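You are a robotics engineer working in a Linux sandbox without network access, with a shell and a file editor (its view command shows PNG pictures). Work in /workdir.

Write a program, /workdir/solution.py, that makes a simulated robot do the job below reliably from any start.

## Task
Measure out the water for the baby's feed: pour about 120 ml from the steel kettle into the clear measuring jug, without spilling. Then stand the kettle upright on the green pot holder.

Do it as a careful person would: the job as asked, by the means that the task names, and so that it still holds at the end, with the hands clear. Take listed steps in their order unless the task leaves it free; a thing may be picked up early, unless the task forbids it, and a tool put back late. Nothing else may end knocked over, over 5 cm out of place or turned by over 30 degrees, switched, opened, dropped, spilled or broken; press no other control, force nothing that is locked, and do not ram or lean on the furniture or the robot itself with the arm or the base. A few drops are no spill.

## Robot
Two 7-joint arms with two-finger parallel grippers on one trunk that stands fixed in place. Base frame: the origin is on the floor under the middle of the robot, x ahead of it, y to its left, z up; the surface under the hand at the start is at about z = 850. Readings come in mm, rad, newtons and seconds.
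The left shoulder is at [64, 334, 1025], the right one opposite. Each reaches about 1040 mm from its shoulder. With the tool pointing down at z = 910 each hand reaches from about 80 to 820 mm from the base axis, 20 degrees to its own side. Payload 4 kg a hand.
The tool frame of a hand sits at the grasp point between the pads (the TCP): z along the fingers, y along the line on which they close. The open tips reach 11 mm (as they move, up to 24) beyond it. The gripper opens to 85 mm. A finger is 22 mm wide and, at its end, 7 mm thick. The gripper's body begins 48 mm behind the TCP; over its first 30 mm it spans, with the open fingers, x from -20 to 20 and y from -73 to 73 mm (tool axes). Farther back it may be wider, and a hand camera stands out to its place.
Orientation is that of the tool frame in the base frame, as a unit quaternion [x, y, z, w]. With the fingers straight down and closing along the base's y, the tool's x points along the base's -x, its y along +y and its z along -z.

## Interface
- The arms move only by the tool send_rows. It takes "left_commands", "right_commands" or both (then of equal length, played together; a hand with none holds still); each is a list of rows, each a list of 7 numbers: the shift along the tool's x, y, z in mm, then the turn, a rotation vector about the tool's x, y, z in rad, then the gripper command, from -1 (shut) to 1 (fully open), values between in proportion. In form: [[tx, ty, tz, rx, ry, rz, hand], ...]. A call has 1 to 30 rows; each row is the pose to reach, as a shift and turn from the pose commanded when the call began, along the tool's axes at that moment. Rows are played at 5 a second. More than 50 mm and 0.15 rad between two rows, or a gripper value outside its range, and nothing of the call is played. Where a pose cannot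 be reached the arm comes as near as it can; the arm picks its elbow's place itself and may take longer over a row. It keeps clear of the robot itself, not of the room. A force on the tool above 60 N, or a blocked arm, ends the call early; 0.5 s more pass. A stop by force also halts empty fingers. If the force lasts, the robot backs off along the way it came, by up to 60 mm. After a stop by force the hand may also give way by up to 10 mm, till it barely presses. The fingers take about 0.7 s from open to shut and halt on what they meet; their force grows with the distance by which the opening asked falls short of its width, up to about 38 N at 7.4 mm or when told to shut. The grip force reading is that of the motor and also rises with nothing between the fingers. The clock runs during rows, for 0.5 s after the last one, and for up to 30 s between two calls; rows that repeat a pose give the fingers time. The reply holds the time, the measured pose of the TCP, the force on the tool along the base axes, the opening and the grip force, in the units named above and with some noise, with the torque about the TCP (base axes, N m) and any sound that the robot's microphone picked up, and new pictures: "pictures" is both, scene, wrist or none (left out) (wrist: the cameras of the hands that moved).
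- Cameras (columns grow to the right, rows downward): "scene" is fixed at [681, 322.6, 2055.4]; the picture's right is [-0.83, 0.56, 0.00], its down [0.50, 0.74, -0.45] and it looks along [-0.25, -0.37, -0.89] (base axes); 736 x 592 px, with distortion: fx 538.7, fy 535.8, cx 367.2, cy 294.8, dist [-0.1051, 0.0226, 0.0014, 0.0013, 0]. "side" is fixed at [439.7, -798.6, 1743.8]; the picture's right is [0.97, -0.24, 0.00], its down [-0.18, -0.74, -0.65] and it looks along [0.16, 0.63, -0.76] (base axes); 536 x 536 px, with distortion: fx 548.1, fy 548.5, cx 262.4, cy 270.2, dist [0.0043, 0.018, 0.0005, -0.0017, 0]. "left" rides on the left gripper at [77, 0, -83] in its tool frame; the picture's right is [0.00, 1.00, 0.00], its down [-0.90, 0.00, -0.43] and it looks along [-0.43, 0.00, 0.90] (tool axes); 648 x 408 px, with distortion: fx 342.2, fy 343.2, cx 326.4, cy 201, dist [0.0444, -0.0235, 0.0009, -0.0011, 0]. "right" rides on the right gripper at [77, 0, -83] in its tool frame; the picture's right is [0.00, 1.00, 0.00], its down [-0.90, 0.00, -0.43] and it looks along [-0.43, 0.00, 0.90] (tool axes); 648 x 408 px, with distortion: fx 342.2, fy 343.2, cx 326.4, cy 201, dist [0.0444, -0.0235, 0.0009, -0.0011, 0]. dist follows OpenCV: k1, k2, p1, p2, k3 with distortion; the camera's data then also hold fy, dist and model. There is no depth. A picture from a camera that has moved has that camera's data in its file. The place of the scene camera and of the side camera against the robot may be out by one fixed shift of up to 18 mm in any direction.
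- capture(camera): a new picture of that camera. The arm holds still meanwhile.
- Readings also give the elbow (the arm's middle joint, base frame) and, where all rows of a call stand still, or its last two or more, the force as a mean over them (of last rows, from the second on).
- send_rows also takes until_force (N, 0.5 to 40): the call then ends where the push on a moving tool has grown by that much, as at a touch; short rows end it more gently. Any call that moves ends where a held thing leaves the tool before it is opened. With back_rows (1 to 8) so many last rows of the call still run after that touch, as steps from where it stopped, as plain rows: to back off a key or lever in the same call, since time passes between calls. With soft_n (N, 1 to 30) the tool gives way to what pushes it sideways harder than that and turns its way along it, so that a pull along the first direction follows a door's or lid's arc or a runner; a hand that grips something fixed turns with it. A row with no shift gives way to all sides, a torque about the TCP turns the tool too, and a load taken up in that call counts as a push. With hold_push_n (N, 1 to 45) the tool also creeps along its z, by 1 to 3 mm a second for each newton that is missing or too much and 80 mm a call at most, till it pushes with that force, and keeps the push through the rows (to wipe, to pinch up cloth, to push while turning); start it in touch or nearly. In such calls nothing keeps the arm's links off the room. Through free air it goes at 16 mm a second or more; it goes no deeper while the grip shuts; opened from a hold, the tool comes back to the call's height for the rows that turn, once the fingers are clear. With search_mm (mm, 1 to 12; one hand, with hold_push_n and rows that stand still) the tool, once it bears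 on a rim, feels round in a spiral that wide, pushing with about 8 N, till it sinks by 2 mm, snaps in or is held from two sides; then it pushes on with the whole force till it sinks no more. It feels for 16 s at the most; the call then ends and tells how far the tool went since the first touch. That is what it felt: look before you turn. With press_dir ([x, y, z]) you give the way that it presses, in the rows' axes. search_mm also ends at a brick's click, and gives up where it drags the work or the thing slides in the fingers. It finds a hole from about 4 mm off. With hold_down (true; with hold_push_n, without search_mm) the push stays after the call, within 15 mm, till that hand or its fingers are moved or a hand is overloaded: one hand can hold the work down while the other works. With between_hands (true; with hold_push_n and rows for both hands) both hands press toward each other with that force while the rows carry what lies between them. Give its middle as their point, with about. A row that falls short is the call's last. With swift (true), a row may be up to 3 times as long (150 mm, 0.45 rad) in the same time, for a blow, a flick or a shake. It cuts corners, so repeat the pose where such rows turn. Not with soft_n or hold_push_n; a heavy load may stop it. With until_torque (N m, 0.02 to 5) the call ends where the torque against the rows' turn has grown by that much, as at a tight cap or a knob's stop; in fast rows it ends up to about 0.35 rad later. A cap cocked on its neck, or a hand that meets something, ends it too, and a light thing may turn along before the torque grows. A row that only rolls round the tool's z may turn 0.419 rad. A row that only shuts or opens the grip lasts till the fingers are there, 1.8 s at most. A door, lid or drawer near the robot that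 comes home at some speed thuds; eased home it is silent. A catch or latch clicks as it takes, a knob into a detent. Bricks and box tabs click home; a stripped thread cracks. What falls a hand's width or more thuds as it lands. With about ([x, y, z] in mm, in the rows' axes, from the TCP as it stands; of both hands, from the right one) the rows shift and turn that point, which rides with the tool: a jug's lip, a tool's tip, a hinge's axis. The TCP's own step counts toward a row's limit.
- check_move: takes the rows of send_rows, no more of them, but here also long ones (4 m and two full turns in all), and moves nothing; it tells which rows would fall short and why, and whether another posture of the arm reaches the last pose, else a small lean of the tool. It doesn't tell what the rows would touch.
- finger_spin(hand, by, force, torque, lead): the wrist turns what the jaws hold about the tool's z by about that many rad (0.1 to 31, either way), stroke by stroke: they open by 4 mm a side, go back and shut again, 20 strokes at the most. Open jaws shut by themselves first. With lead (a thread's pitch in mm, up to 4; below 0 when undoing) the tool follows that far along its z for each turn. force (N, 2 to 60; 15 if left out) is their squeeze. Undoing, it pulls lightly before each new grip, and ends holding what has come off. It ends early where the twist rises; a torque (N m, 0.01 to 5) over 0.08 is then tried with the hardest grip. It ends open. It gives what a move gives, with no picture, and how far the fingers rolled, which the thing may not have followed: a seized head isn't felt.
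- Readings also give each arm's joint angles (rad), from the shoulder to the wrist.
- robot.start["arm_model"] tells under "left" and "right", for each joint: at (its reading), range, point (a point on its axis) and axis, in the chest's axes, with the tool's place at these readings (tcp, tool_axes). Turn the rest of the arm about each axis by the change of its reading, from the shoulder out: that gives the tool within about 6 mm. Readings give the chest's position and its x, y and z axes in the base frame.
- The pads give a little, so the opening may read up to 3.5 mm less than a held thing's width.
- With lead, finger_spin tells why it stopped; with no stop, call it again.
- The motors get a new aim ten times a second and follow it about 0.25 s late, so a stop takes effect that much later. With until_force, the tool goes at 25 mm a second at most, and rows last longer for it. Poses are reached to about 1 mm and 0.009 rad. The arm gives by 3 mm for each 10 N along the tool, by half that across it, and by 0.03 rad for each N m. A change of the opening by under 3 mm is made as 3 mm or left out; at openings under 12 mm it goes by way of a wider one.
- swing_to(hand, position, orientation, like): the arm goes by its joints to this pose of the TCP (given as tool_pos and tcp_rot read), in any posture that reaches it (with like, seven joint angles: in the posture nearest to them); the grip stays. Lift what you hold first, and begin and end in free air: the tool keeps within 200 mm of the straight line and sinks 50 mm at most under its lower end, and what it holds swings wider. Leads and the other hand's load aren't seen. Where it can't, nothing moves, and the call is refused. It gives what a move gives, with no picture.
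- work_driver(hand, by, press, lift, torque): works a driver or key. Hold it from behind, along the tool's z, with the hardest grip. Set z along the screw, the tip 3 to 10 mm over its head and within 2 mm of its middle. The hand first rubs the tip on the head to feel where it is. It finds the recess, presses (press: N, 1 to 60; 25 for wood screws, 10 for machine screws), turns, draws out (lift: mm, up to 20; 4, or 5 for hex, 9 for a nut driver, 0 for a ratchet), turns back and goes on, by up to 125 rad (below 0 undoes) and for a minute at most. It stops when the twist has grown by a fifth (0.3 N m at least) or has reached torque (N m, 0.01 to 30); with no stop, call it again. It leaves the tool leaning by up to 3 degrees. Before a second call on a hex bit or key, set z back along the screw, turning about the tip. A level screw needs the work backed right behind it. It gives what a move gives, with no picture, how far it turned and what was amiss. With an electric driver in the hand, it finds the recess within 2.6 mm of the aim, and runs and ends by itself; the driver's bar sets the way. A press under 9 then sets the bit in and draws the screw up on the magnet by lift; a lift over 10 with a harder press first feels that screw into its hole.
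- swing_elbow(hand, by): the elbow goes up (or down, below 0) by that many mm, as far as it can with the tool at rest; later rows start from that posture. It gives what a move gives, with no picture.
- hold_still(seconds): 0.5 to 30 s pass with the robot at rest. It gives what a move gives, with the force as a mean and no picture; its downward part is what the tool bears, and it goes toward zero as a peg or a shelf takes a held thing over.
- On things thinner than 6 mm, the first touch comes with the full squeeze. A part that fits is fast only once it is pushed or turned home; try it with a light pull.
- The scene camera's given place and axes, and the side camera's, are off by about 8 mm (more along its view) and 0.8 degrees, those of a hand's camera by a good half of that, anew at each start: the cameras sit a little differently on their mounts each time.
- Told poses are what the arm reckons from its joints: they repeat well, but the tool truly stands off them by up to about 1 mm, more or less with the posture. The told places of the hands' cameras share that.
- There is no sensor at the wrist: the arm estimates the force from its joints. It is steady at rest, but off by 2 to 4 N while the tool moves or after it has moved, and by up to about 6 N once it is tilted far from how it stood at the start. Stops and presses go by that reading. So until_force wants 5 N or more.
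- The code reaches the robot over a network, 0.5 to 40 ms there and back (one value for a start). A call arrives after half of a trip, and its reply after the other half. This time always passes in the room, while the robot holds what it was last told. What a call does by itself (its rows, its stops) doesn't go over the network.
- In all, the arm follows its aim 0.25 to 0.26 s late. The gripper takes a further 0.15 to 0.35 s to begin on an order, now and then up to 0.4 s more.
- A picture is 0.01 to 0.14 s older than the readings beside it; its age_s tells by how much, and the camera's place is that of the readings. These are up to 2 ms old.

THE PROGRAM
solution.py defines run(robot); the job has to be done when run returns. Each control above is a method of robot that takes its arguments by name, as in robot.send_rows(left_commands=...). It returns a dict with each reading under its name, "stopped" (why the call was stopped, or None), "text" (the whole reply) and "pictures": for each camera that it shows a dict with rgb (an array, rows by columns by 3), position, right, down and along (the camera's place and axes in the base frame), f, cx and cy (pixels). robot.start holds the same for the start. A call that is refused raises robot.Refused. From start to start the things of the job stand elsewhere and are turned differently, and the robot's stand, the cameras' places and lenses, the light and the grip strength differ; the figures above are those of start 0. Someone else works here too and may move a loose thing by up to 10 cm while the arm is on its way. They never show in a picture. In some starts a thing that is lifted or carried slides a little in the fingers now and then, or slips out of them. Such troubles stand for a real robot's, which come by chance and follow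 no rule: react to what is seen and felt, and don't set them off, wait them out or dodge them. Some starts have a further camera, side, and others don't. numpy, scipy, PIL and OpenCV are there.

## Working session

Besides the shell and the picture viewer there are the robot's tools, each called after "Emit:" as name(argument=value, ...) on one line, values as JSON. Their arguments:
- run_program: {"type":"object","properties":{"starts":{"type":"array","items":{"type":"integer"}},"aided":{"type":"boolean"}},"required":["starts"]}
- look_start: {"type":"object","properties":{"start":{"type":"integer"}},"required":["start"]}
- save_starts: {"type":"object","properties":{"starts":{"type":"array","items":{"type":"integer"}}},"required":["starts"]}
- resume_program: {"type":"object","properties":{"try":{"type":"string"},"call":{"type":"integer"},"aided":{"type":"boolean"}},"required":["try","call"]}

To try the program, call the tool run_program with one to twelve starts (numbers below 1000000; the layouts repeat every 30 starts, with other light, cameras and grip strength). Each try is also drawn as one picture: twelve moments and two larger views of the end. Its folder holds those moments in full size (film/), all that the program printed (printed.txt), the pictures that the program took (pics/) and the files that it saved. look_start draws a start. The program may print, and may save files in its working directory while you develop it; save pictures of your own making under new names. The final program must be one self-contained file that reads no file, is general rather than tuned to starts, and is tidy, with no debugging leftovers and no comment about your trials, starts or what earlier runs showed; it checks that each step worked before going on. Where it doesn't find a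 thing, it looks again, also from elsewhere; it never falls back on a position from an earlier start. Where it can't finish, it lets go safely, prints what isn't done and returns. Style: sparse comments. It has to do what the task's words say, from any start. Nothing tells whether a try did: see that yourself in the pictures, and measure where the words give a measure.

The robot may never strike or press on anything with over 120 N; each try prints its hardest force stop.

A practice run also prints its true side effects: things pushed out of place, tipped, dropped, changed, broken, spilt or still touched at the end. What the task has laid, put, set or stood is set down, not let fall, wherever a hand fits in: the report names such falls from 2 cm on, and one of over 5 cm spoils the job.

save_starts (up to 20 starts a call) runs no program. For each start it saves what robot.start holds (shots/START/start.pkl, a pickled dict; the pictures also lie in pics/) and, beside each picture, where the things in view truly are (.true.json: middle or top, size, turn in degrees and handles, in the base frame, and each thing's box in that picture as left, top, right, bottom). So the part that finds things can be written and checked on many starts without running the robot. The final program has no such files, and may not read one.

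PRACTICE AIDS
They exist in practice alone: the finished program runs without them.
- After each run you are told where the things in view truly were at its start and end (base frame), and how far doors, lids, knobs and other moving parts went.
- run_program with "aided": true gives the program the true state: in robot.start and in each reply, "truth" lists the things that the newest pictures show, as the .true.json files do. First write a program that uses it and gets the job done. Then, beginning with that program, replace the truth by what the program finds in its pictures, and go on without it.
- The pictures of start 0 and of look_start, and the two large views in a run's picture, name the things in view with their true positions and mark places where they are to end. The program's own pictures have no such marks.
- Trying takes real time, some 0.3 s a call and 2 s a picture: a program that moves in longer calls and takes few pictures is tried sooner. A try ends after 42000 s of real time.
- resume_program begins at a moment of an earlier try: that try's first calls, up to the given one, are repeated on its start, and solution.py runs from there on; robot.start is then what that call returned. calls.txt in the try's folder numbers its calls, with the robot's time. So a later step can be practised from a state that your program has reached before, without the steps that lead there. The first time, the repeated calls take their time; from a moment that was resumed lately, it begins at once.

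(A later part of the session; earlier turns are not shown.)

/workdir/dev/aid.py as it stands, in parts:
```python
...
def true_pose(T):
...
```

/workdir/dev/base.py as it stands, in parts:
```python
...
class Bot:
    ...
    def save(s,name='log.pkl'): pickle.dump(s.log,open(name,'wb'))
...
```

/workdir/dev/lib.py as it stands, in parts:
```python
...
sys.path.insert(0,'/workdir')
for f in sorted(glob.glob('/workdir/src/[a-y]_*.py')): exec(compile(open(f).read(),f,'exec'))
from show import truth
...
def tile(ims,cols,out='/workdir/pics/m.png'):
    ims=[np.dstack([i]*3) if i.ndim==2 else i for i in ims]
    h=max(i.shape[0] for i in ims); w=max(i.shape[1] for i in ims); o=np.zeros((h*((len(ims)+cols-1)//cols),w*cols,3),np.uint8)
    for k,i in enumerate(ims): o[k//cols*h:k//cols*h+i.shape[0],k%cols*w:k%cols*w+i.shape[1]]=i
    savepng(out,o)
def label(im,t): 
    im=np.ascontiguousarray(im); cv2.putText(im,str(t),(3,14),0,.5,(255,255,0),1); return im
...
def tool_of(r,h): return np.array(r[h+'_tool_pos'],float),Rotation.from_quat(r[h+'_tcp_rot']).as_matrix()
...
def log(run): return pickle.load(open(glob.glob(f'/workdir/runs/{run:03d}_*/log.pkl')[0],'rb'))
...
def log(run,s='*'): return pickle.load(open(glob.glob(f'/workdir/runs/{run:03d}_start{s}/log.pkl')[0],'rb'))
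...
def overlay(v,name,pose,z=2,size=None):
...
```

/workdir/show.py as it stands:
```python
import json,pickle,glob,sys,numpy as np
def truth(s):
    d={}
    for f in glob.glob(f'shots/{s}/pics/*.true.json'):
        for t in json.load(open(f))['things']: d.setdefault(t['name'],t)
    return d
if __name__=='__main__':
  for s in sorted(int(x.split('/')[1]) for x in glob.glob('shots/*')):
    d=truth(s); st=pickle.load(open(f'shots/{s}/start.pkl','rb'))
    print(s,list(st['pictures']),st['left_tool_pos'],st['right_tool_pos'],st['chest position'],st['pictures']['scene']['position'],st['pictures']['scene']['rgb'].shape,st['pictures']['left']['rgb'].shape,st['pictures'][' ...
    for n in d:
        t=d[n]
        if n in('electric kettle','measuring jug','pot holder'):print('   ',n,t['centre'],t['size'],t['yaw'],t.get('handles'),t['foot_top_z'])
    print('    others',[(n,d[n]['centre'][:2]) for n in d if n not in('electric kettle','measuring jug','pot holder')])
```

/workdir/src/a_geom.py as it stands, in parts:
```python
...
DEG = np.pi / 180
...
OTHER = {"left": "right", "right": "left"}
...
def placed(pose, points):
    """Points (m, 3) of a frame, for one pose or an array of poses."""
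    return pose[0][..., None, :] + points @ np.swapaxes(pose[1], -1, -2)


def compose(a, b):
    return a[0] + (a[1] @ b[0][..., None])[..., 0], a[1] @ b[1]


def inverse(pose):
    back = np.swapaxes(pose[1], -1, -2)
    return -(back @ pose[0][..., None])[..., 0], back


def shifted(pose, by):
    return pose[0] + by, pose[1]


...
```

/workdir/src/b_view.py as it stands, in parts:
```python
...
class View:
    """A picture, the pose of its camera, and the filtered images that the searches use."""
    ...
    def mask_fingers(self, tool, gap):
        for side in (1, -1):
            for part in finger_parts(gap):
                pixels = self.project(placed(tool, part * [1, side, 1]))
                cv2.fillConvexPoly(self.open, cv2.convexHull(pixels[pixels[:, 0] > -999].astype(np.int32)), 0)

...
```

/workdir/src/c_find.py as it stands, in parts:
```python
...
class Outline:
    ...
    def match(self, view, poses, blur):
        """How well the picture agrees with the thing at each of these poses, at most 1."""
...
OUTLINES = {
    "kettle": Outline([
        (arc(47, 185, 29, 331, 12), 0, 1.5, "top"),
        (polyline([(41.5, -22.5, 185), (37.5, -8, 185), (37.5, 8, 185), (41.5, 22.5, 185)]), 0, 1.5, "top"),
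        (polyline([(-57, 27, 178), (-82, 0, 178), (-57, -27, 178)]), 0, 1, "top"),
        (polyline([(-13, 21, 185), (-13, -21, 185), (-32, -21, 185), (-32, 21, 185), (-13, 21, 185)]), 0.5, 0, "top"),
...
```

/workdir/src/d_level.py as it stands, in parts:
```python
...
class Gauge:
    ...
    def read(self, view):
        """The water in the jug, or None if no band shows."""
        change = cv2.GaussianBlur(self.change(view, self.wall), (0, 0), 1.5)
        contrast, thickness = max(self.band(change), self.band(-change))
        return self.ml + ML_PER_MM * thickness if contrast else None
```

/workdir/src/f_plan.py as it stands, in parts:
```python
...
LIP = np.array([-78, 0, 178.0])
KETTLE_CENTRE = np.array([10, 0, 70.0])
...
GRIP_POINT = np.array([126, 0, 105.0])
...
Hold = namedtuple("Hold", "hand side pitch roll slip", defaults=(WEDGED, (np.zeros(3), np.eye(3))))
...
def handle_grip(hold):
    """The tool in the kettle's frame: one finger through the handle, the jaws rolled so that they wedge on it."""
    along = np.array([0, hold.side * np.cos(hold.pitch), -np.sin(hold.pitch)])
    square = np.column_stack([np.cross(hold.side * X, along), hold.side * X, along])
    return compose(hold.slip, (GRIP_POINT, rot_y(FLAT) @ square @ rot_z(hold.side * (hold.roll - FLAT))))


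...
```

```bash
cd /workdir; cat src/f_plan.py
```

```text
# ---------------------------------------------------------------- planning

LIP = np.array([-78, 0, 178.0])
KETTLE_CENTRE = np.array([10, 0, 70.0])
KETTLE_WEIGHT = 12.0
GRIP_POINT = np.array([126, 0, 105.0])
KETTLE_BALLS = np.array([[(r - 14) * np.cos(a), (r - 14) * np.sin(a), z, 14] for a in np.arange(12) * 30 * DEG
                         for r, z in ((82, 14), (77, 50), (70, 90), (63, 130), (57, 178))]
                        + [[-68, 0, 170, 10], [100, 0, 172, 22], [122, 0, 130, 18], [110, 0, 40, 18]])
WEDGED, FLAT = 22 * DEG, 5 * DEG
CARRY_HEIGHT = 180.0
HOLDER_HEIGHT = 12.0
MAX_TILT = 90 * DEG
YAWS = np.arange(24) * 15 * DEG
PITCHES = np.array([12, 22, 32]) * DEG
HAND_CHANGE, HOPELESS = 3, 50

Leg = namedtuple("Leg", "cost choice trail")
Hold = namedtuple("Hold", "hand side pitch roll slip", defaults=(WEDGED, (np.zeros(3), np.eye(3))))

# What a hand's camera has to show and should also show, as circles (radius, height), and from where.
Sight = namedtuple("Sight", "needed wanted distances elevations")
CLOSE_UP = {"kettle": Sight([(90, 10), (80, 185)], [], (470, 560), (65, 55, 75, 45)),
            "jug": Sight([(60, 0), (80, 145)], [], (430, 520), (60, 50, 70, 40)),
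            "holder": Sight([(130, 10)], [], (400, 500), (65, 55, 45))}
POURING = Sight([(58, 0), (60, 145)], [(45, 240), (25, 280)], (330, 380, 440), (36, 30, 42, 48))
LANDING = Sight([(110, 10)], [(50, 230)], (520, 600), (50, 42, 58, 34))


def handle_grip(hold):
    """The tool in the kettle's frame: one finger through the handle, the jaws rolled so that they wedge on it."""
    along = np.array([0, hold.side * np.cos(hold.pitch), -np.sin(hold.pitch)])
    square = np.column_stack([np.cross(hold.side * X, along), hold.side * X, along])
    return compose(hold.slip, (GRIP_POINT, rot_y(FLAT) @ square @ rot_z(hold.side * (hold.roll - FLAT))))


def pinch_grip(lean):
    """The jaws across the handle, from above or behind: enough to slide the kettle, not to lift it."""
    along, across = np.array([np.sin(lean), 0, -np.cos(lean)]), -np.sign(lean) * Y
    point = np.array([85, 0, 176.0] if lean > -50 * DEG else [122, 0, 120.0])
    return point, np.column_stack([np.cross(across, along), across, along])


def pour_pose(jug, yaw, extra, tilt):
    """The kettle with its lip over the jug, as low as its belly allows."""
    top = CARRY_HEIGHT + LIP[2]
    back = np.interp(tilt / DEG, (0, 25, 60), (50, 28, 20))
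    height = np.interp(tilt / DEG, (12, 25, 35, 45, 55, 70), (top, 290, 240, 210, 190, 178))
    frame = rot_z(yaw) @ rot_y(-tilt)
    return standing(jug, min(height + extra, top))[0] + back * heading(yaw) - frame @ LIP, frame


def backed(pose, distance):
    return shifted(pose, -distance * pose[1][..., 2])


def threaded(grip):
    return abs(grip[1][1, 2]) > 0.5


def approach(kettle, grip, peek=0.0):
    """The tool's way to this grip; with peek = 1 it begins with the kettle in the middle of the camera's view."""
    before = backed(grip, 75)
    clear = shifted(before, 165 * Z) if threaded(grip) else backed(grip, 150)
    centred = np.array([35, 0, 160]) - grip[1] @ (CAMERA_MOUNT[0] + 265 * CAMERA_MOUNT[1][:, 2])
    return [compose(kettle, step) for step in (shifted(clear, peek * (centred - clear[0])), before, grip)]


def way_out(tool, depth=75):
    before = backed(tool, depth)
    return [before, shifted(before, max(COUNTER + 290 - before[0][2], 0) * Z)]


def penalty(value, good, bad):
    lack = np.maximum((good - value) / (good - bad), 0)
    return np.where(lack > 1, HOPELESS + lack, lack ** 2)


def strain(hand, trail, grip):
    """The cost of the load on the shoulder, which gives way at about 34 N m."""
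    load = (placed(inverse(grip), KETTLE_CENTRE[None])[0], KETTLE_WEIGHT) if grip else ()
    return 2 * penalty(-shoulder_torque(hand, trail, *load).max(-1), -28, -32.5)


def cheapest(options, count=None):
    return sorted((o for o in options if o.cost < HOPELESS), key=lambda o: o.cost)[:count]


class Sweep:
    """The space that an arm and its load take up at these joint angles (t, 7)."""

    def __init__(self, hand, trail, grip=None):
        balls, self.loaded = [arm_balls(hand, trail)], grip is not None
        if self.loaded:
            kettle = compose(forward(hand, trail)[0], inverse(grip))
            balls.append(placed(kettle, KETTLE_BALLS[::2, :3] * [0.5, 0.5, 0.7] + 25 * Z))
        self.tree = cKDTree(np.concatenate(balls, 1).reshape(-1, 3))

    def gap(self, centres, radii):
        return (self.tree.query(centres, distance_upper_bound=200)[0] - 55 - radii).min(-1)


class Lookouts:
    """The postures from which a hand's camera has this sight of a thing, at its first distance and elevation if it can."""

    def __init__(self, room, hand, name, sight, place=None):
        foot = standing(room.places[name] if place is None else place)[0]
        circles = np.concatenate([r * heading(YAWS[::3]) + h * Z + foot for r, h in sight.needed + sight.wanted])
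        needed = 8 * len(sight.needed)
        distance, elevation, azimuth, roll, rise = np.array(list(product(
            sight.distances, np.array(sight.elevations) * DEG, YAWS, YAWS[::3], (0.5, 0.25) if sight.wanted else (0.5,)))).T
        eyes = foot + distance[:, None] * (rot_z(azimuth) @ rot_y(-elevation))[..., 0]
        rays = circles - eyes[:, None]
        dips = -np.arcsin(unit(rays)[..., 2])
        axes = rot_z(azimuth) @ rot_y(-np.pi / 2 - dips.max(1) + rise * np.ptp(dips, axis=1)) @ rot_z(roll + np.pi / 2)
        x, y, z = np.moveaxis(rays @ axes, -1, 0)
        hidden = (np.abs(x) > 0.88 * z) | (np.abs(y) > 0.55 * z) | (y > 0.12 * z) & (np.abs(x) > 0.33 * z)
        tools = compose((eyes, axes), inverse(CAMERA_MOUNT))
        lines = eyes[:, None] + np.linspace(0.1, 0.75, 8)[:, None] * (foot - eyes)[:, None]
        cost = (3 * penalty(room.clearance(lines, 0, (name, "counter")), 50, -10) + penalty(-tools[1][:, 2, 2], 0.3, 0.1)
                + 4 * np.abs(elevation - elevation[0]) + (distance - distance[0]) / 150
                + 8 * hidden[:, :needed].mean(1) + hidden[:, needed:].sum(1) / 6)
        q = postures(hand, tools, (0, 25))
        cost = cost[:, None] + penalty(slack(q), 0.4, 0.1)
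        index, q, cost = np.nonzero(cost < 8)[0], q[cost < 8], cost[cost < 8]
        balls = arm_balls(hand, q)
        cost += 3 * penalty(room.clearance(balls, ARM_RADII), 80, 30) + strain(hand, q[:, None], None) / 2
        ranked = np.argsort(cost)
        best = np.concatenate([ranked[azimuth[index[ranked]] == yaw][:20] for yaw in YAWS])
        best = best[cost[best] < HOPELESS]
        self.cost, self.joints, self.azimuth = cost[best], q[best], azimuth[index[best]]
        self.balls, self.lines = balls[best], lines[index[best]]

    def beside(self, other, front=None):
        """Those that keep clear of the other arm, as legs with their azimuth; front is the best side to look from."""
        cost = self.cost + 3 * penalty(other.gap(self.balls, ARM_RADII), 70, 25) + 3 * penalty(other.gap(self.lines, 0), 30, -20)
        if front is not None:
            cost = cost + penalty(np.cos(self.azimuth - front), 0.9, -0.6) * 3
        return cheapest(map(Leg, cost, self.azimuth, self.joints[:, None]))


def plan_rows(room, hand, options, grip=None, loaded=slice(None), spare=40):
    """Legs for options (cost, choice, poses): the postures in which the arm can follow these poses by rows."""
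    options = [o for o in options if o[0] < HOPELESS]
    paths = [path_through([poses[0], *poses], 40, 0.15) for _, _, poses in options]
    if not paths:
        return []
    seeds = postures(hand, tuple(np.array([path[i][0] for path in paths]) for i in (0, 1)))
    index, which = np.nonzero(slack(seeds) > 0.05)
    if not len(index):
        return []
    trail, miss = predict(hand, seeds[index, which], [paths[i] for i in index])
    balls = arm_balls(hand, trail)
    stride = np.abs(np.diff(trail, axis=1)).max((1, 2))
    cost = (2 * penalty(room.clearance(balls, ARM_RADII, ("kettle",)).min(1), spare, -5)
            + 2 * penalty(slack(trail).min(1), 0.4, 0.04) + penalty(-miss, -2, -8) + penalty(-stride, -0.15, -0.4)
            + penalty(np.abs(trail[..., 5]).min(1), 0.7, 0) + penalty(balls[..., -5, 2].min(1), 1250, 900)
            + np.maximum(strain(hand, trail, None), strain(hand, trail[:, loaded], grip)))
    return cheapest(Leg(c + options[i][0], options[i][1], t) for c, i, t in zip(cost, index, trail))


def plan_swing(room, hand, start, legs, grip=None, detours=0, other=None):
    """The best (cost, leg, joints on the way) from the joints start to the beginning of one of the legs.

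    With a grip, the kettle in the hand stays upright at carrying height.
    """
    if not legs:
        return HOPELESS, None, None
    legs = legs * (detours + 1)
    goals = np.array([leg.trail[0] for leg in legs])
    bows = np.random.default_rng(len(legs)).normal(0, 0.45, goals.shape)
    bows[:len(legs) // (detours + 1)] = 0
    t = np.linspace(0, 1, 25)[:, None]
    trail = start + t * (goals - start)[:, None] + np.sin(np.pi * t) * bows[:, None]
    for _ in range(10 if grip else 0):
        foot, frame = compose(forward(hand, trail)[0], inverse(grip))
        error = np.concatenate([(COUNTER + CARRY_HEIGHT - foot) * Z, np.cross(frame[..., 2], Z)], -1)
        trail[:, 1:-1] += least_change(hand, trail, error, slice(2, 5))[:, 1:-1]
    tool, balls = forward(hand, trail)[0], arm_balls(hand, trail)
    ignore = ("kettle",) if grip or other and other.loaded else ()
    gap = np.minimum(room.clearance(balls, ARM_RADII, ignore), other.gap(balls, ARM_RADII) if other else np.inf)
    strides = np.abs(np.diff(trail, axis=1)).max(2)
    cost = 0.2 * strides.sum(1) + penalty(slack(trail[:, 2:]).min(1), 0.1, 0.02) + np.array([g.cost for g in legs])
    if grip:
        kettle = compose(tool, inverse(grip))
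        balls, radii = placed(kettle, KETTLE_BALLS[:, :3]), KETTLE_BALLS[:, 3]
        gap = np.minimum(gap, room.clearance(balls, radii, ignore) + 25)
        gap = np.minimum(gap, other.gap(balls, radii) if other else np.inf)
        cost += penalty(-strides.max(1), -0.2, -0.45) + penalty(kettle[1][:, 1:-1, 2, 2].min(1), 0.9995, 0.998)
    else:
        cost += penalty(-tool[1][:, 2:, 2, 2].max(1), 0.1, -0.1)
    least = np.minimum(np.minimum(gap[:, 0], gap[:, -1]) - 3, 25)
    cost += 5 * (np.maximum(1 - gap[:, 1:] / 80, 0) ** 2 * strides).sum(1) + HOPELESS * (gap.min(1) < least)
    cost += strain(hand, trail[:, 2:], grip) / 2
    return cost.min(), legs[cost.argmin()], trail[cost.argmin()]


def kettle_gap(room, poses, ignore):
    balls = placed(path_through(poses, 40, 0.15), KETTLE_BALLS[:, :3])
    return room.clearance(balls, KETTLE_BALLS[:, 3], ignore).min()


def pour_options(room):
    """For each way that the kettle may face: (cost, (yaw, extra height), the kettle's poses as it tips)."""
    options = []
    for yaw in YAWS:
        heights = []
        for extra in (0, 25, 50, 75):
            poses = [pour_pose(room.places["jug"], yaw, extra, tilt) for tilt in np.linspace(0, MAX_TILT, 10)]
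            heights.append((2 * penalty(kettle_gap(room, poses, ("kettle",)), 24, 10) + extra / 80, (yaw, extra), poses))
        options.append(min(heights, key=lambda o: o[0]))
    return options


def pour_legs(room, hold, options, lookouts):
    """Legs that tip the kettle over the jug and leave the other hand a view of it."""
    grips = [handle_grip(hold._replace(roll=roll))
             for roll in np.interp(np.linspace(0, MAX_TILT, 10) / DEG, (35, 55), (hold.roll, FLAT))]
    legs = []
    for leg in plan_rows(room, hold.hand, [(cost, choice, [compose(p, g) for p, g in zip(poses, grips)])
                                           for cost, choice, poses in options], grips[0], spare=60)[:30]:
        watch = lookouts.beside(Sweep(hold.hand, leg.trail[::3], grips[0]), leg.choice[0] + np.pi)
        legs.append(leg._replace(cost=leg.cost + (watch[0].cost / 2 if watch else HOPELESS)))
    return cheapest(legs)


def take_legs(room, hold, places, peeks=(1, 0.5, 0)):
    """Legs that take hold of the kettle at one of these places and lift it."""
    grip = handle_grip(hold)
    return plan_rows(room, hold.hand, [
        (3 * hold.pitch + 1 - peek, place,
         [*approach(standing(place), grip, peek), compose(standing(place, CARRY_HEIGHT), grip)])
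        for place, peek in product(places, peeks)], grip, slice(-1, None))


def landing_legs(room, hold, spots, height):
    """Legs that set the kettle down at one of the spots (cost, place) and take the hand away."""
    grip, options = handle_grip(hold), []
    for cost, place in spots:
        above, down = standing(place, CARRY_HEIGHT), standing(place, height)
        gap = kettle_gap(room, [above, down], ("kettle", "holder", "counter"))
        tools = [compose(above, grip), compose(down, grip)]
        options.append((cost + penalty(gap, 20, -15), place, tools + way_out(tools[1])))
    return plan_rows(room, hold.hand, options, grip, slice(1))


def holder_legs(room, hold):
    spots = [(0, (*room.places["holder"][:2], yaw)) for yaw in YAWS]
    return landing_legs(room, hold, spots, HOLDER_HEIGHT)


def errands(room, pouring):
    """Each hold that can go on with the job, with the cost of that, its pouring legs and its landing legs."""
    options = pour_options(room) if pouring else None
    for hand in SHOULDER:
        lookouts = Lookouts(room, OTHER[hand], "jug", POURING) if pouring else None
        for hold in (Hold(hand, side, pitch) for side, pitch in product((1, -1), PITCHES)):
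            landings = holder_legs(room, hold)[:40]
            pours = pour_legs(room, hold, options, lookouts) if pouring else []
            cost = landings[0].cost if landings else HOPELESS
            if pouring:
                cost = min(cost, HAND_CHANGE) + (pours[0].cost if pours else HOPELESS)
            if cost < HOPELESS:
                yield hold, cost, pours, landings


def plan_grasp(room, pouring):
    """Legs that take the kettle where it stands, with the hold as their choice and what follows counted in."""
    legs = []
    for hold, _, pours, landings in errands(room, pouring):
        grip = handle_grip(hold)
        for take in take_legs(room, hold, [room.places["kettle"]])[:8]:
            cost, leg, _ = plan_swing(room, hold.hand, take.trail[-1], pours or landings, grip)
            if pours and leg:
                cost += min(plan_swing(room, hold.hand, leg.trail[0], landings, grip)[0], HAND_CHANGE + 1)
            legs.append(Leg(take.cost + cost, hold, take.trail))
    return cheapest(legs)


def free_for_kettle(room, places):
    """The cost of standing the kettle at each of these places (n, 3)."""
    gap = room.clearance(placed(standing(places), KETTLE_BALLS[:, :3]), KETTLE_BALLS[:, 3], ("kettle", "counter"))
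    return penalty(gap, 50, 12) + penalty(lookup(room.footing, places), 140, 85)


def ease(room, hold, places):
    """A quick estimate of the cost of holding the kettle at each of these places."""
    grip = handle_grip(hold)
    q = postures(hold.hand, compose(standing(places), grip), (-30, 30))
    gap = room.clearance(arm_balls(hold.hand, q), ARM_RADII, ("kettle",))
    return (2 * penalty(slack(q), 0.5, 0.1) + 2 * penalty(gap, 40, 0) + strain(hold.hand, q[:, :, None], grip)).min(1)


def handy_spots(room, places, costs, pouring):
    """Those places, as (cost, place), from which some hand can take the kettle and go on with the job."""
    costs = costs + free_for_kettle(room, places)
    places, costs, best = places[costs < HOPELESS], costs[costs < HOPELESS], {}
    for hold, later, _, _ in errands(room, pouring):
        if hold.pitch == PITCHES[1] and len(places):
            estimate = costs + ease(room, hold, places)
            known = {tuple(places[i]): costs[i] for i in np.argsort(estimate)[:120] if estimate[i] < HOPELESS}
            for leg in take_legs(room, hold, known, (0.5,)):
                best[leg.choice] = min(best.get(leg.choice, HOPELESS), known[leg.choice] + leg.cost + later)
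    return sorted((cost, place) for place, cost in best.items())


def staging_legs(room, hold, place, pouring):
    """Legs that stand the kettle on the counter near this place: those to handy spots, and those to any."""
    points = GRID[::6, ::6][room.footing[::6, ::6] > 85]
    points = points[np.all([np.linalg.norm(points - s, axis=1) < 920 for s in SHOULDER.values()], 0)]
    places = np.array([(x, y, yaw) for x, y, _ in points for yaw in YAWS]).reshape(-1, 3)
    places = places[free_for_kettle(room, places) < HOPELESS]
    costs = ease(room, hold, places) + apart(places, place) / 400 + np.abs(wrap(places[:, 2] - place[2])) / 4
    any_spots = [(costs[i], places[i]) for i in np.argsort(costs)[:100]]
    return [landing_legs(room, hold, spots, 0) for spots in (handy_spots(room, places, costs, pouring)[:100], any_spots)]


def slide(route):
    """The kettle's poses as it slides and turns from each of these places to the next."""
    return [standing(route[0])] + [standing(a + t * (b - a)) for a, b in zip(route, route[1:])
                                   for t in np.linspace(0, 1, 2 + int(abs(b[2] - a[2]) / 0.3))[1:]]


def tow_routes(start):
    """Ways (cost, places) to slide the kettle. It follows best when turned on the spot or drawn along its handle."""
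    for turn in np.arange(-120, 121, 20) * DEG:
        turned = start + turn * Z
        yield abs(turn) / 3, [start, turned]
        for pull, more in product((-140, -70, 70, 140, 210), np.array([-50, 0, 50]) * DEG):
            drawn = turned + pull * heading(turned[2])
            yield (abs(turn) + abs(more)) / 3 + max(pull, -2 * pull) / 250, [start, turned, drawn, drawn + more * Z]
        for distance, aside in product((70, 140, 210), np.array([-70, -35, 0, 35, 70]) * DEG):
            yield 1 + abs(turn) / 3 + distance / 200, [start, turned + distance * heading(bearing(-start) + aside)]


def remoteness(place):
    """How far the kettle and its handle are from the nearer shoulder."""
    return min(apart(place, s) + apart(place + GRIP_POINT[0] * heading(place[2]), s) for s in SHOULDER.values()) / 2


def plan_tow(room, pouring):
    """Legs that slide the kettle to where it can be lifted, or else nearer; their choice is (hand, grip, route)."""
    start, ignore = room.places["kettle"], ("kettle", "counter")
    gap = min(kettle_gap(room, slide([start, start]), ignore), 30)
    routes = {tuple(route[-1]): (cost + 2 * penalty(kettle_gap(room, slide(route), ignore) - gap, 0, -12), route)
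              for cost, route in sorted(tow_routes(start), key=lambda way: -way[0])}
    places, costs = np.array(list(routes)), np.array([cost for cost, _ in routes.values()])
    handy = handy_spots(room, places, costs, pouring)[:120]
    nearer = sorted((cost + remoteness(place) / 40, tuple(place))
                    for cost, place in zip(costs + free_for_kettle(room, places), places)
                    if remoteness(place) < remoteness(start) - 30)
    grips = [(0, pinch_grip(lean * DEG)) for lean in (45, 25, -10, -35)] + [(1, pinch_grip(-65 * DEG))] + [
        (1, handle_grip(Hold(None, side, pitch * DEG, FLAT))) for side, pitch in product((1, -1), (15, 30, 45))]
    takes = [leg for hand in SHOULDER for extra, grip in grips for leg in plan_rows(
        room, hand, [(extra + 1 - peek, (hand, grip, peek, extra + 1 - peek), approach(standing(start), grip, peek))
                     for peek in (1, 0.5, 0)])[:1]]
    for spots in (handy, nearer):
        legs = []
        for hand, grip, peek, extra in (take.choice for take in cheapest(takes, 8)):
            ways = [(cost, routes[place][1], [compose(p, grip) for p in slide(routes[place][1])]) for cost, place in spots]
            legs += plan_rows(room, hand, [
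                (cost + extra, (hand, grip, route), approach(standing(start), grip, peek) + tools + way_out(tools[-1]))
                for cost, route, tools in ways])
        if legs:
            break
    return cheapest(legs)
```

```bash
cd /workdir; cat >> dev/lib.py <<'EOF'
def refits(run,s):
    """each refit: dict(i, tag, views, expected, true, hold, gap)"""
    d=glob.glob(f'/workdir/runs/{run:03d}_start{s}')[0]; L=pickle.load(open(d+'/log.pkl','rb')); out=[]; last={}; eye=None; cur=[]
    for i,(t,n,r,T) in enumerate(L):
        if n!='capture': last.update(r); eye=None; cur=[]; continue
        (c,p),=r['pictures'].items(); x=(c,p,r['job']['corr'][c],{k:last[k] for k in last if k.startswith(('left_','right_'))},r.get('truth',[]))
        if c in OTHER: eye=x
        elif t.endswith('refit'):
            cur.append(x)
            if len(cur)==2:
                X_=([eye] if eye else [])+cur; hold=Hold(*r['job']['hold']); TT={q['name']:q for y in X_ for q in y[4]}
                out.append(dict(i=i,tag=t,run=f'{run}/{s}',raw=[y[:4] for y in X_],hold=hold,aim=r['job']['aim'][hold.hand],tool=tool_of(last,hold.hand),gap=last[hold.hand+'_finger_gap'],jug=r['job']['places'].get('jug'),clock=last['clock'],
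                    force=last[hold.hand+'_wrist_force'],moment=last[hold.hand+'_moment'],true=true_pose(TT) if 'electric kettle' in TT else None)); cur=[]
    return out
def mkviews(f):
    V=[]
    for c,p,corr,last in f['raw']:
        v=View({**p,'rgb':cv2.imdecode(np.frombuffer(p['rgb'],np.uint8),1)},corr); v.cam=c
        if c in OTHER: v.mask_fingers(tool_of(last,c),last[c+'_finger_gap'])
        V.append(v)
    return V
def expected_of(f): return compose(f['aim'],inverse(handle_grip(f['hold'])))
EOF
cat > /tmp/a.py <<'EOF'
exec(open('/workdir/dev/lib.py').read())
F=refits(23,79); ims=[]
for f in F:
    if f['i'] in (131,151,171,197):
        V=mkviews(f)
        for v in V:
            m=OUTLINES['kettle'].match(v,tuple(p[None] for p in f['true']),1)[0]
            ims.append(label(overlay(v,'kettle',f['true'],size=340),'%d %.2f'%(f['i'],m)))
tile(ims,3)
EOF
OMP_NUM_THREADS=1 python /tmp/a.py
```

```text
(no output)
```

View /workdir/pics/m.png

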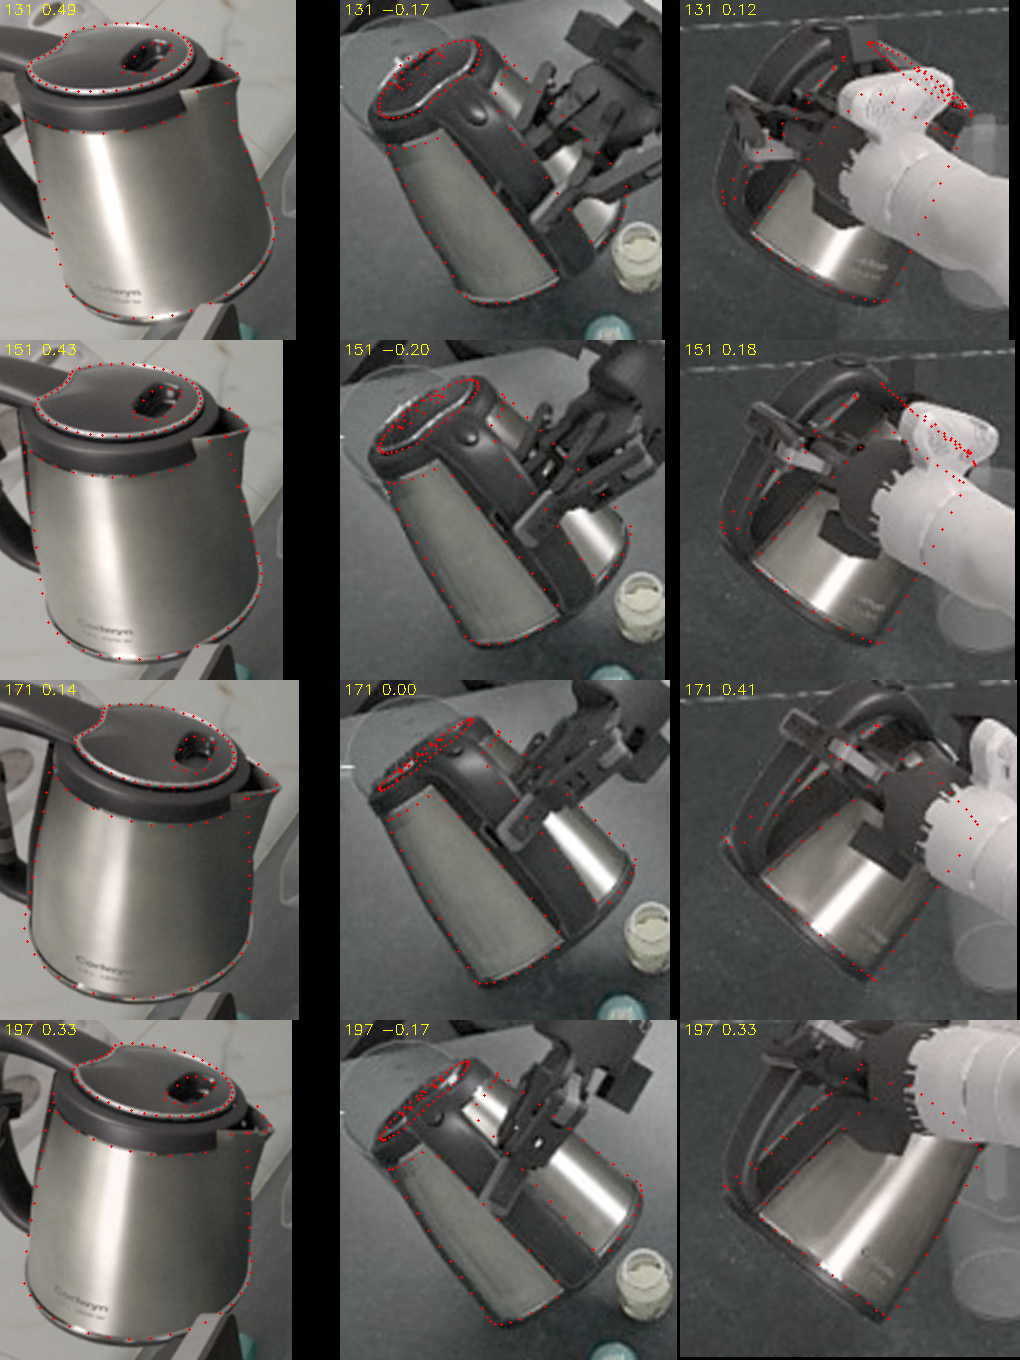

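```bash
cd /workdir; cat > /tmp/a.py <<'EOF'
exec(open('/workdir/dev/lib.py').read())
import os
A=[]
for d in sorted(glob.glob('runs/02[13]_*')):
    if not os.path.exists(d+'/log.pkl'): continue
    run,s=int(d.split('/')[-1][:3]),int(d.split('start')[-1])
    try: F=refits(run,s)
    except Exception as e: print(d,repr(e)); continue
    F=[f for f in F if f['true'] is not None]
    for f in F: f['hold']=tuple(f['hold'])
    pickle.dump(F,open(d+'/refits.pkl','wb'))
    rows=[]
    for f in F:
        h=Hold(*f['hold'])._replace(slip=(np.zeros(3),np.eye(3)))
        e=compose(f['aim'],inverse(handle_grip(h))); dd=compose(inverse(e),f['true'])
        rows.append(np.r_[placed(dd,GRIP_POINT[None])[0]-GRIP_POINT,Rotation.from_matrix(dd[1]).as_rotvec()/DEG]*[1,h.side,1,h.side,1,h.side])
    rows=np.array(rows)
    if len(rows): print(run,s,len(F),'min',rows.min(0).round(0),'max',rows.max(0).round(0),'jump',np.abs(np.diff(rows,axis=0)).max(0).round(0) if len(rows)>1 else '')
EOF
OMP_NUM_THREADS=1 python /tmp/a.py
```

```text
21 31 28 min [ 1. -6. -4. -0. -1. -1.] max [ 3. -1.  2.  2.  2.  0.] jump [1. 3. 3. 1. 2. 1.]
21 36 25 min [  0.  -4. -10.  -4.  -1.  -1.] max [ 3. -2. -0.  2.  5.  3.] jump [2. 1. 4. 3. 5. 3.]
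21 38 30 min [ 1. -8. -6. -4. -1. -2.] max [ 3. -1.  2.  1.  2.  1.] jump [1. 5. 7. 3. 3. 2.]
21 43 29 min [  0. -13.  -5.  -1.   1.  -8.] max [ 3. -1. -0.  4.  6.  1.] jump [1. 7. 1. 2. 3. 5.]
21 46 29 min [ 1. -5. -3. -1. -1.  1.] max [ 3. -3.  1.  2.  2.  2.] jump [1. 1. 1. 1. 2. 1.]
21 52 31 min [ 1. -5. -9. -2.  3. -3.] max [ 2. -2. -0.  3.  6. -0.] jump [1. 2. 3. 2. 1. 3.]
21 55 1 min [ 3. -3.  0. -0.  1.  0.] max [ 3. -3.  0. -0.  1.  0.] jump 
21 57 30 min [  0.  -5. -16.  -9.  -2.  -1.] max [3. 0. 0. 3. 7. 2.] jump [ 2.  4. 11.  5.  6.  1.]
23 63 33 min [ -2. -10. -23.  -5.  -1.  -3.] max [ 3.  1.  1.  3. 11.  3.] jump [ 2.  7. 19.  4.  8.  2.]
23 65 27 min [ 1. -4. -3.  0. -2. -0.] max [ 2. -1.  1.  2.  2.  3.] jump [1. 1. 1. 1. 3. 1.]
23 70 38 min [ 1. -8. -8. -7.  1. -2.] max [3. 4. 0. 0. 5. 2.] jump [ 2. 12.  5.  4.  5.  4.]
23 71 35 min [ -1.  -7. -12.  -7.   1.  -0.] max [ 2. -5. -1. -2.  6.  3.] jump [1. 1. 3. 2. 2. 3.]
23 72 33 min [ -8.   1. -33.  -7.   8.  -3.] max [ -1.   9. -18.   5.  14.   0.] jump [3. 8. 9. 5. 1. 3.]
23 74 30 min [ 1. -6. -7. -5.  1. -1.] max [ 3. -3.  1.  0.  5.  3.] jump [2. 2. 1. 3. 2. 3.]
23 77 33 min [ 0. -4. -6. -2. -1. -1.] max [ 3. -1.  1.  1.  2.  1.] jump [2. 1. 6. 1. 3. 2.]
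23 79 47 min [ -3.  -3. -19. -14.  -0. -19.] max [68. 66. 96. 51. 19.  3.] jump [58. 21. 88. 14.  6.  5.]
23 82 31 min [  1.  -9. -11.  -8.   1.  -3.] max [ 2.  8. -4. -2.  6.  3.] jump [ 1. 14.  2.  4.  4.  5.]
23 85 33 min [  0. -14.  -4.  -0.  -0.  -3.] max [ 3. -1.  3.  2.  3.  2.] jump [ 1. 12.  3.  2.  2.  4.]
23 88 31 min [ 0. -4. -3. -1. -2. -3.] max [ 3. -2.  1.  4.  2.  2.] jump [1. 2. 2. 2. 3. 2.]
23 89 32 min [ 1. -4. -3. -1. -1. -0.] max [ 3. -2.  1.  2.  2.  2.] jump [1. 1. 4. 1. 1. 1.]
```

```bash
cd /workdir; cat > /tmp/a.py <<'EOF'
exec(open('/workdir/dev/lib.py').read())
R=[]
for d in sorted(glob.glob('runs/02[13]_*/refits.pkl')):
    for f in pickle.load(open(d,'rb')):
        if f['run']=='23/79' and f['i']>200: continue
        h=Hold(*f['hold'])._replace(slip=(np.zeros(3),np.eye(3)))
        row=[]
        for tool in (f['aim'],f['tool']):
            e=compose(tool,inverse(handle_grip(h))); dd=compose(inverse(e),f['true'])
            row+=list(np.r_[placed(dd,GRIP_POINT[None])[0]-GRIP_POINT,Rotation.from_matrix(dd[1]).as_rotvec()/DEG]*[1,h.side,1,h.side,1,h.side])
        R.append(row+[f['gap'],np.arctan2(*e[1][2,::2])/DEG,h.pitch/DEG,h.roll/DEG])
R=np.array(R); np.save('/tmp/slips.npy',R)
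for k in (0,6):
    S=R[:,k:k+6]; print('mean',S.mean(0),'sd',S.std(0)); print(np.corrcoef(S.T))
    A=np.c_[np.ones(len(S)),S[:,1],S[:,2]]
    for j in (0,3,4,5):
        c=np.linalg.lstsq(A,S[:,j],rcond=None)[0]; r=S[:,j]-A@c; print(j,c,r.std().round(2),np.abs(r).max().round(1),'corr with gap,tilt,pitch,rx',np.array([np.corrcoef(r,R[:,m])[0,1] for m in (12,13,14,k+3)]))
EOF
OMP_NUM_THREADS=1 python /tmp/a.py
```

```text
mean [ 1.21 -2.45 -4.83 -0.46  2.38  0.44] sd [1.49 3.89 5.72 2.8  3.16 1.92]
[[ 1.   -0.35  0.82 -0.27 -0.75  0.23]
 [-0.35  1.   -0.56 -0.09  0.36  0.24]
 [ 0.82 -0.56  1.   -0.05 -0.86  0.22]
 [-0.27 -0.09 -0.05  1.    0.05 -0.28]
 [-0.75  0.36 -0.86  0.05  1.   -0.47]
 [ 0.23  0.24  0.22 -0.28 -0.47  1.  ]]
0 [2.49 0.06 0.24] 0.83 3.0 corr with gap,tilt,pitch,rx [ 0.25 -0.13  0.15 -0.38]
3 [-1.11 -0.12 -0.07] 2.77 13.4 corr with gap,tilt,pitch,rx [-0.46  0.25 -0.03  0.99]
4 [-0.5  -0.14 -0.53] 1.57 3.9 corr with gap,tilt,pitch,rx [ 0.39 -0.13  0.35 -0.02]
5 [1.9  0.26 0.17] 1.68 6.7 corr with gap,tilt,pitch,rx [-0.27  0.22 -0.2  -0.24]
mean [ 1.22 -2.48 -4.84 -0.42  2.32  0.44] sd [1.47 3.85 5.77 2.8  3.19 1.9 ]
[[ 1.   -0.36  0.84 -0.24 -0.79  0.23]
 [-0.36  1.   -0.57 -0.09  0.36  0.24]
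 [ 0.84 -0.57  1.   -0.05 -0.86  0.21]
 [-0.24 -0.09 -0.05  1.    0.05 -0.28]
 [-0.79  0.36 -0.86  0.05  1.   -0.47]
 [ 0.23  0.24  0.21 -0.28 -0.47  1.  ]]
0 [2.55 0.07 0.24] 0.76 2.7 corr with gap,tilt,pitch,rx [ 0.2  -0.02  0.11 -0.34]
3 [-1.1  -0.13 -0.07] 2.76 13.3 corr with gap,tilt,pitch,rx [-0.47  0.25 -0.03  0.99]
4 [-0.66 -0.16 -0.53] 1.56 4.0 corr with gap,tilt,pitch,rx [ 0.38 -0.16  0.37 -0.05]
5 [1.91 0.26 0.17] 1.66 6.5 corr with gap,tilt,pitch,rx [-0.26  0.21 -0.2  -0.23]
```

```bash
cd /workdir; sed -n 1,80p src/a_geom.py
```

```text
"""Pour 120 ml from the kettle into the measuring jug, then stand the kettle on the pot holder.

Lengths are in mm and angles in rad. A pose is a pair (position, rotation matrix) in the base frame.
"""
from collections import namedtuple
from itertools import product

import cv2
import numpy as np
from scipy import ndimage
from scipy.spatial import cKDTree
from scipy.spatial.transform import Rotation

TARGET_ML = 120
COUNTER = 850.0
DEG = np.pi / 180
X, Y, Z = np.eye(3)
OTHER = {"left": "right", "right": "left"}


class Trouble(Exception):
    """A step could not be done or did not work."""


# ---------------------------------------------------------------- geometry

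def unit(v):
    return v / (np.linalg.norm(v, axis=-1, keepdims=True) + 1e-12)


def wrap(a):
    return (a + np.pi) % (2 * np.pi) - np.pi


def rot_z(a):
    c, s, o = np.cos(a), np.sin(a), np.zeros(np.shape(a))
    return np.stack([c, -s, o, s, c, o, o, o, o + 1], -1).reshape(*np.shape(a), 3, 3)


def rot_y(a):
    c, s, o = np.cos(a), np.sin(a), np.zeros(np.shape(a))
    return np.stack([c, o, s, o, o + 1, o, -s, o, c], -1).reshape(*np.shape(a), 3, 3)


def heading(a):
    return rot_z(a)[..., 0]


def bearing(v):
    return np.arctan2(v[..., 1], v[..., 0])


def apart(a, b):
    return np.linalg.norm(np.subtract(a, b)[..., :2], axis=-1)


def placed(pose, points):
    """Points (m, 3) of a frame, for one pose or an array of poses."""
    return pose[0][..., None, :] + points @ np.swapaxes(pose[1], -1, -2)


def compose(a, b):
    return a[0] + (a[1] @ b[0][..., None])[..., 0], a[1] @ b[1]


def inverse(pose):
    back = np.swapaxes(pose[1], -1, -2)
    return -(back @ pose[0][..., None])[..., 0], back


def shifted(pose, by):
    return pose[0] + by, pose[1]


def standing(place, height=0.0):
    """The pose of an upright thing at place = (x, y, yaw)."""
    place = np.asarray(place, float)
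    return place * [1, 1, 0] + (COUNTER + height) * Z, rot_z(place[..., 2])
```

```bash
cd /workdir; cp -r src /workdir/dev/src_023; cat > dev/trk.py <<'EOF'
import sys,os
exec(open('/workdir/dev/lib.py').read().replace('/workdir/src/','/workdir/dev/src_023/'))
def grip2(hold,slip):
    R=handle_grip(hold._replace(slip=(np.zeros(3),np.eye(3))))[1]
    return GRIP_POINT+slip[...,:3],Rotation.from_rotvec(slip[...,3:]-slip[...,2:3]*Y/120).as_matrix()@R
def true_slip(f):
    h=Hold(*f['hold']); p,R=compose(inverse(f['true']),f['tool']); p=p-GRIP_POINT
    return np.r_[p,Rotation.from_matrix(R@grip2(h,np.zeros(6))[1].T).as_rotvec()+p[2]*Y/120]
U=np.r_[1,1,1,DEG,DEG,DEG]
def track2(views,tool,hold,last,nuis=3.,lam=.006,wh=1,N=(1500,400),widths=(.5,1,1.5),TOT=(1.5,11,16,6,2,2.5),INC=(1.5,7,9,5,2,2.5),clip=None):
    TOT,INC=np.array(TOT)*U,np.array(INC)*U; random=np.random.default_rng(0)
    centre=placed(compose(tool,inverse(grip2(hold,last))),KETTLE_CENTRE[None])[0]
    pixels=[np.linalg.norm(v.eye-centre)/v.focal[0] for v in views]
    W=np.array([wh if v.cam in OTHER else 1 for v in views])[:,None]
    def matches(c,blur):
        k=compose(tool,inverse(grip2(hold,last+c[:,:6]*INC)))
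        return np.array([OUTLINES['kettle'].match(v,shifted(k,nuis*c[:,6+2*i:8+2*i]@v.axes.T[:2]),round(max(blur/p,1),1)) for i,(v,p) in enumerate(zip(views,pixels))])
    def score(c,blur):
        m=matches(c,blur)
        if clip: m=np.maximum(m,0)**clip*(.5/.5**clip)
        return (W*m).sum(0)-lam*((c**2).sum(1)+(((last+c[:,:6]*INC)/TOT)**2).sum(1))
    fits=[]
    for width in widths:
        c=random.normal(0,width,(N[0],6+2*len(views)))
        for blur in (4,3,3,2.5,2,2,1.5,1.5,1,1,1,1):
            best=c[np.argsort(-score(c,blur))[:40]]
            c=np.concatenate([best,random.multivariate_normal(best[:12].mean(0),1.3*np.cov(best.T),N[1])])
        fits.append(best[0])
    c=fits[score(np.array(fits),1).argmax()][None]
    return last+c[0,:6]*INC,matches(c,1)[:,0],c[0,6:]*nuis
def records(every=3):
    for d in sorted(glob.glob('/workdir/runs/*/refits.pkl')):
        F=[f for f in pickle.load(open(d,'rb')) if not(f['run']=='23/79' and f['i']>200)]
        for k,f in enumerate(F):
            if k%every==0 or len(f['raw'])==2 or f['run']=='23/79' and k%2: yield f
if __name__=='__main__':
    name=sys.argv[1]; kw=eval('dict(%s)'%sys.argv[2]); only=kw.pop('only',None); out=[]; rng=np.random.default_rng(1); t0=time.time()
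    for f in records(4):
        h=Hold(*f['hold']); V=mkviews(f); ts=true_slip(f); last=ts+rng.normal(0,1,6)*np.array([.7,6,7,3.5,1.5,1.5])*U
        if only=='hand':
            if len(V)<3: continue
            V=V[:1]
        if only=='noside': V=V[:-1]
        s,m,n=track2(V,f['tool'],h,last,**kw); P=np.array([LIP,[0,0,0]])
        err=[np.linalg.norm(placed(compose(f['tool'],inverse(grip2(h,x))),P)-placed(f['true'],P),axis=1).max() for x in (last,s)]
        out.append((f['run'],f['i'],len(f['raw']),*err,(s-ts)/U,m,n))
    pickle.dump(out,open(f'/tmp/trk_{name}.pkl','wb'))
    for k in (2,3):
        E=np.array([o[3:5] for o in out if o[2]==k])
        if len(E): print(name,sys.argv[2],k,len(E),'before',np.percentile(E[:,0],(50,90,100)).round(),'after',np.percentile(E[:,1],(50,75,90,97,100)).round(1),'%.1fs'%((time.time()-t0)/len(out)))
EOF
export OMP_NUM_THREADS=1; (python dev/trk.py a "nuis=0.01" > /tmp/ta.txt 2>&1 &  python dev/trk.py b "nuis=3" > /tmp/tb.txt 2>&1; wait); cat /tmp/ta.txt /tmp/tb.txt
```

```text
a nuis=0.01 2 90 before [14. 23. 27.] after [ 5.1  6.3  7.6  9.2 11.5] 1.8s
a nuis=0.01 3 133 before [12. 21. 31.] after [ 4.8  6.1  8.1 11.7 39.8] 1.8s
b nuis=3 2 90 before [14. 23. 27.] after [3.5 4.5 6.  7.2 7.7] 1.8s
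b nuis=3 3 133 before [12. 21. 31.] after [ 3.2  4.7  5.8  7.8 38.5] 1.8s
```

```bash
cd /workdir; export OMP_NUM_THREADS=1; (python dev/trk.py c "only='hand'" > /tmp/ta.txt 2>&1 && python dev/trk.py d "only='noside'" >> /tmp/ta.txt 2>&1 &  python dev/trk.py e "wh=1.5,lam=.008,clip=1.5" > /tmp/tb.txt 2>&1; wait); cat /tmp/ta.txt /tmp/tb.txt
cat > /tmp/w.py <<'EOF'
import pickle,sys,numpy as np
np.set_printoptions(precision=2,suppress=True,linewidth=170)
for n in sys.argv[1:]:
    O=pickle.load(open(f'/tmp/trk_{n}.pkl','rb')); print(n,'best match pct',np.percentile([o[6].max() for o in O],(0,2,10,50)))
    for o in sorted(O,key=lambda o:-o[4])[:5]: print('  ',o[0],o[1],o[2],'%.0f -> %.0f'%o[3:5],o[5].round(),o[6],o[7].round())
EOF
python /tmp/w.py b c d e
```

```text
c only='hand' 3 133 before [12. 21. 31.] after [ 3.8  5.2  7.2 12.1 20.3] 0.8s
d only='noside' 2 90 before [14. 23. 27.] after [ 3.9  5.   7.   9.1 18.3] 1.0s
d only='noside' 3 133 before [12. 21. 31.] after [ 3.6  4.7  5.9 10.7 38.1] 1.0s
e wh=1.5,lam=.008,clip=1.5 2 90 before [14. 23. 27.] after [3.8 4.7 6.  7.3 8.1] 1.7s
e wh=1.5,lam=.008,clip=1.5 3 133 before [12. 21. 31.] after [ 3.3  4.6  5.9  6.9 39. ] 1.7s
b best match pct [0.44 0.53 0.58 0.75]
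   23/79 155 3 31 -> 39 [  1.   2. -25.   3.   3.  -5.] [0.03 0.5  0.21] [ 3.  1.  1. -1. -3.  2.]
   23/70 114 3 12 -> 12 [ -1.  -0. -11.  -1.   0.  -0.] [0.42 0.15 0.63] [ 1. 12.  1. -1. -2. -3.]
   23/79 179 3 9 -> 11 [ 1.  2. -1.  1.  1. -3.] [0.5  0.35 0.35] [-3.  0. -3. -5.  2. -0.]
   23/82 135 3 11 -> 9 [1. 9. 0. 1. 0. 1.] [0.22 0.62 0.5 ] [-3.  2. -4.  1.  0.  1.]
   23/79 190 3 23 -> 8 [ 0.  1.  2.  0. -0. -2.] [0.53 0.36 0.4 ] [ 0.  2. -4. -5. -3. -0.]
c best match pct [0.1  0.18 0.25 0.59]
   21/43 141 3 6 -> 20 [ 1. -4.  5. -5.  1. -5.] [0.24] [-1. -2.]
   21/43 125 3 7 -> 17 [ 1. -5. -4. -5.  1. -4.] [0.28] [ 0. -1.]
   23/82 135 3 11 -> 15 [ 1. -9.  2. -2. -1.  0.] [0.26] [-0. -2.]
   21/57 76 3 13 -> 13 [  2.  -2. -11.   3.  -1.   1.] [0.16] [ 0. -1.]
   23/82 163 3 5 -> 12 [ 1. -4. 11.  3. -0.  0.] [0.14] [-4.  1.]
d best match pct [0.47 0.52 0.58 0.73]
   23/79 155 3 31 -> 38 [  2.   2. -28.   2.   2.  -4.] [0.05 0.48] [ 5.  1.  1. -1.]
   23/79 190 3 23 -> 25 [ -0.   1. -18.   3.   1.  -5.] [0.03 0.58] [-1. -2.  0. -2.]
   23/79 63 2 23 -> 18 [ 2.  5. -4.  5. -3. -1.] [0.68] [-3. -2.]
   23/79 197 3 13 -> 18 [ -0.   3. -17.  -1.   1.   2.] [0.02 0.62] [-2. -4.  1. -1.]
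   23/79 89 2 10 -> 15 [ 2. -8.  4. -4.  1. -0.] [0.67] [-3. -2.]
e best match pct [0.45 0.53 0.58 0.75]
   23/79 155 3 31 -> 39 [  1.  -1. -25.   3.   3.  -7.] [-0.04  0.52  0.21] [ 0.  0.  0.  0. -3.  2.]
   23/79 179 3 9 -> 9 [ 1.  2. -2.  0. -0. -2.] [0.52 0.3  0.36] [-4.  2. -3. -2. -0. -0.]
   21/31 210 2 12 -> 8 [ 0.  3.  2. -0.  0. -1.] [0.77 0.84] [ 2.  1. -2. -2.]
   23/82 163 3 5 -> 8 [ 2.  5.  0.  1. -0. -1.] [0.16 0.57 0.5 ] [-2.  3. -1.  1.  1. -1.]
   21/31 208 2 13 -> 8 [ 1.  2.  1. -0.  0. -2.] [0.78 0.84] [ 2.  0. -2. -2.]
```

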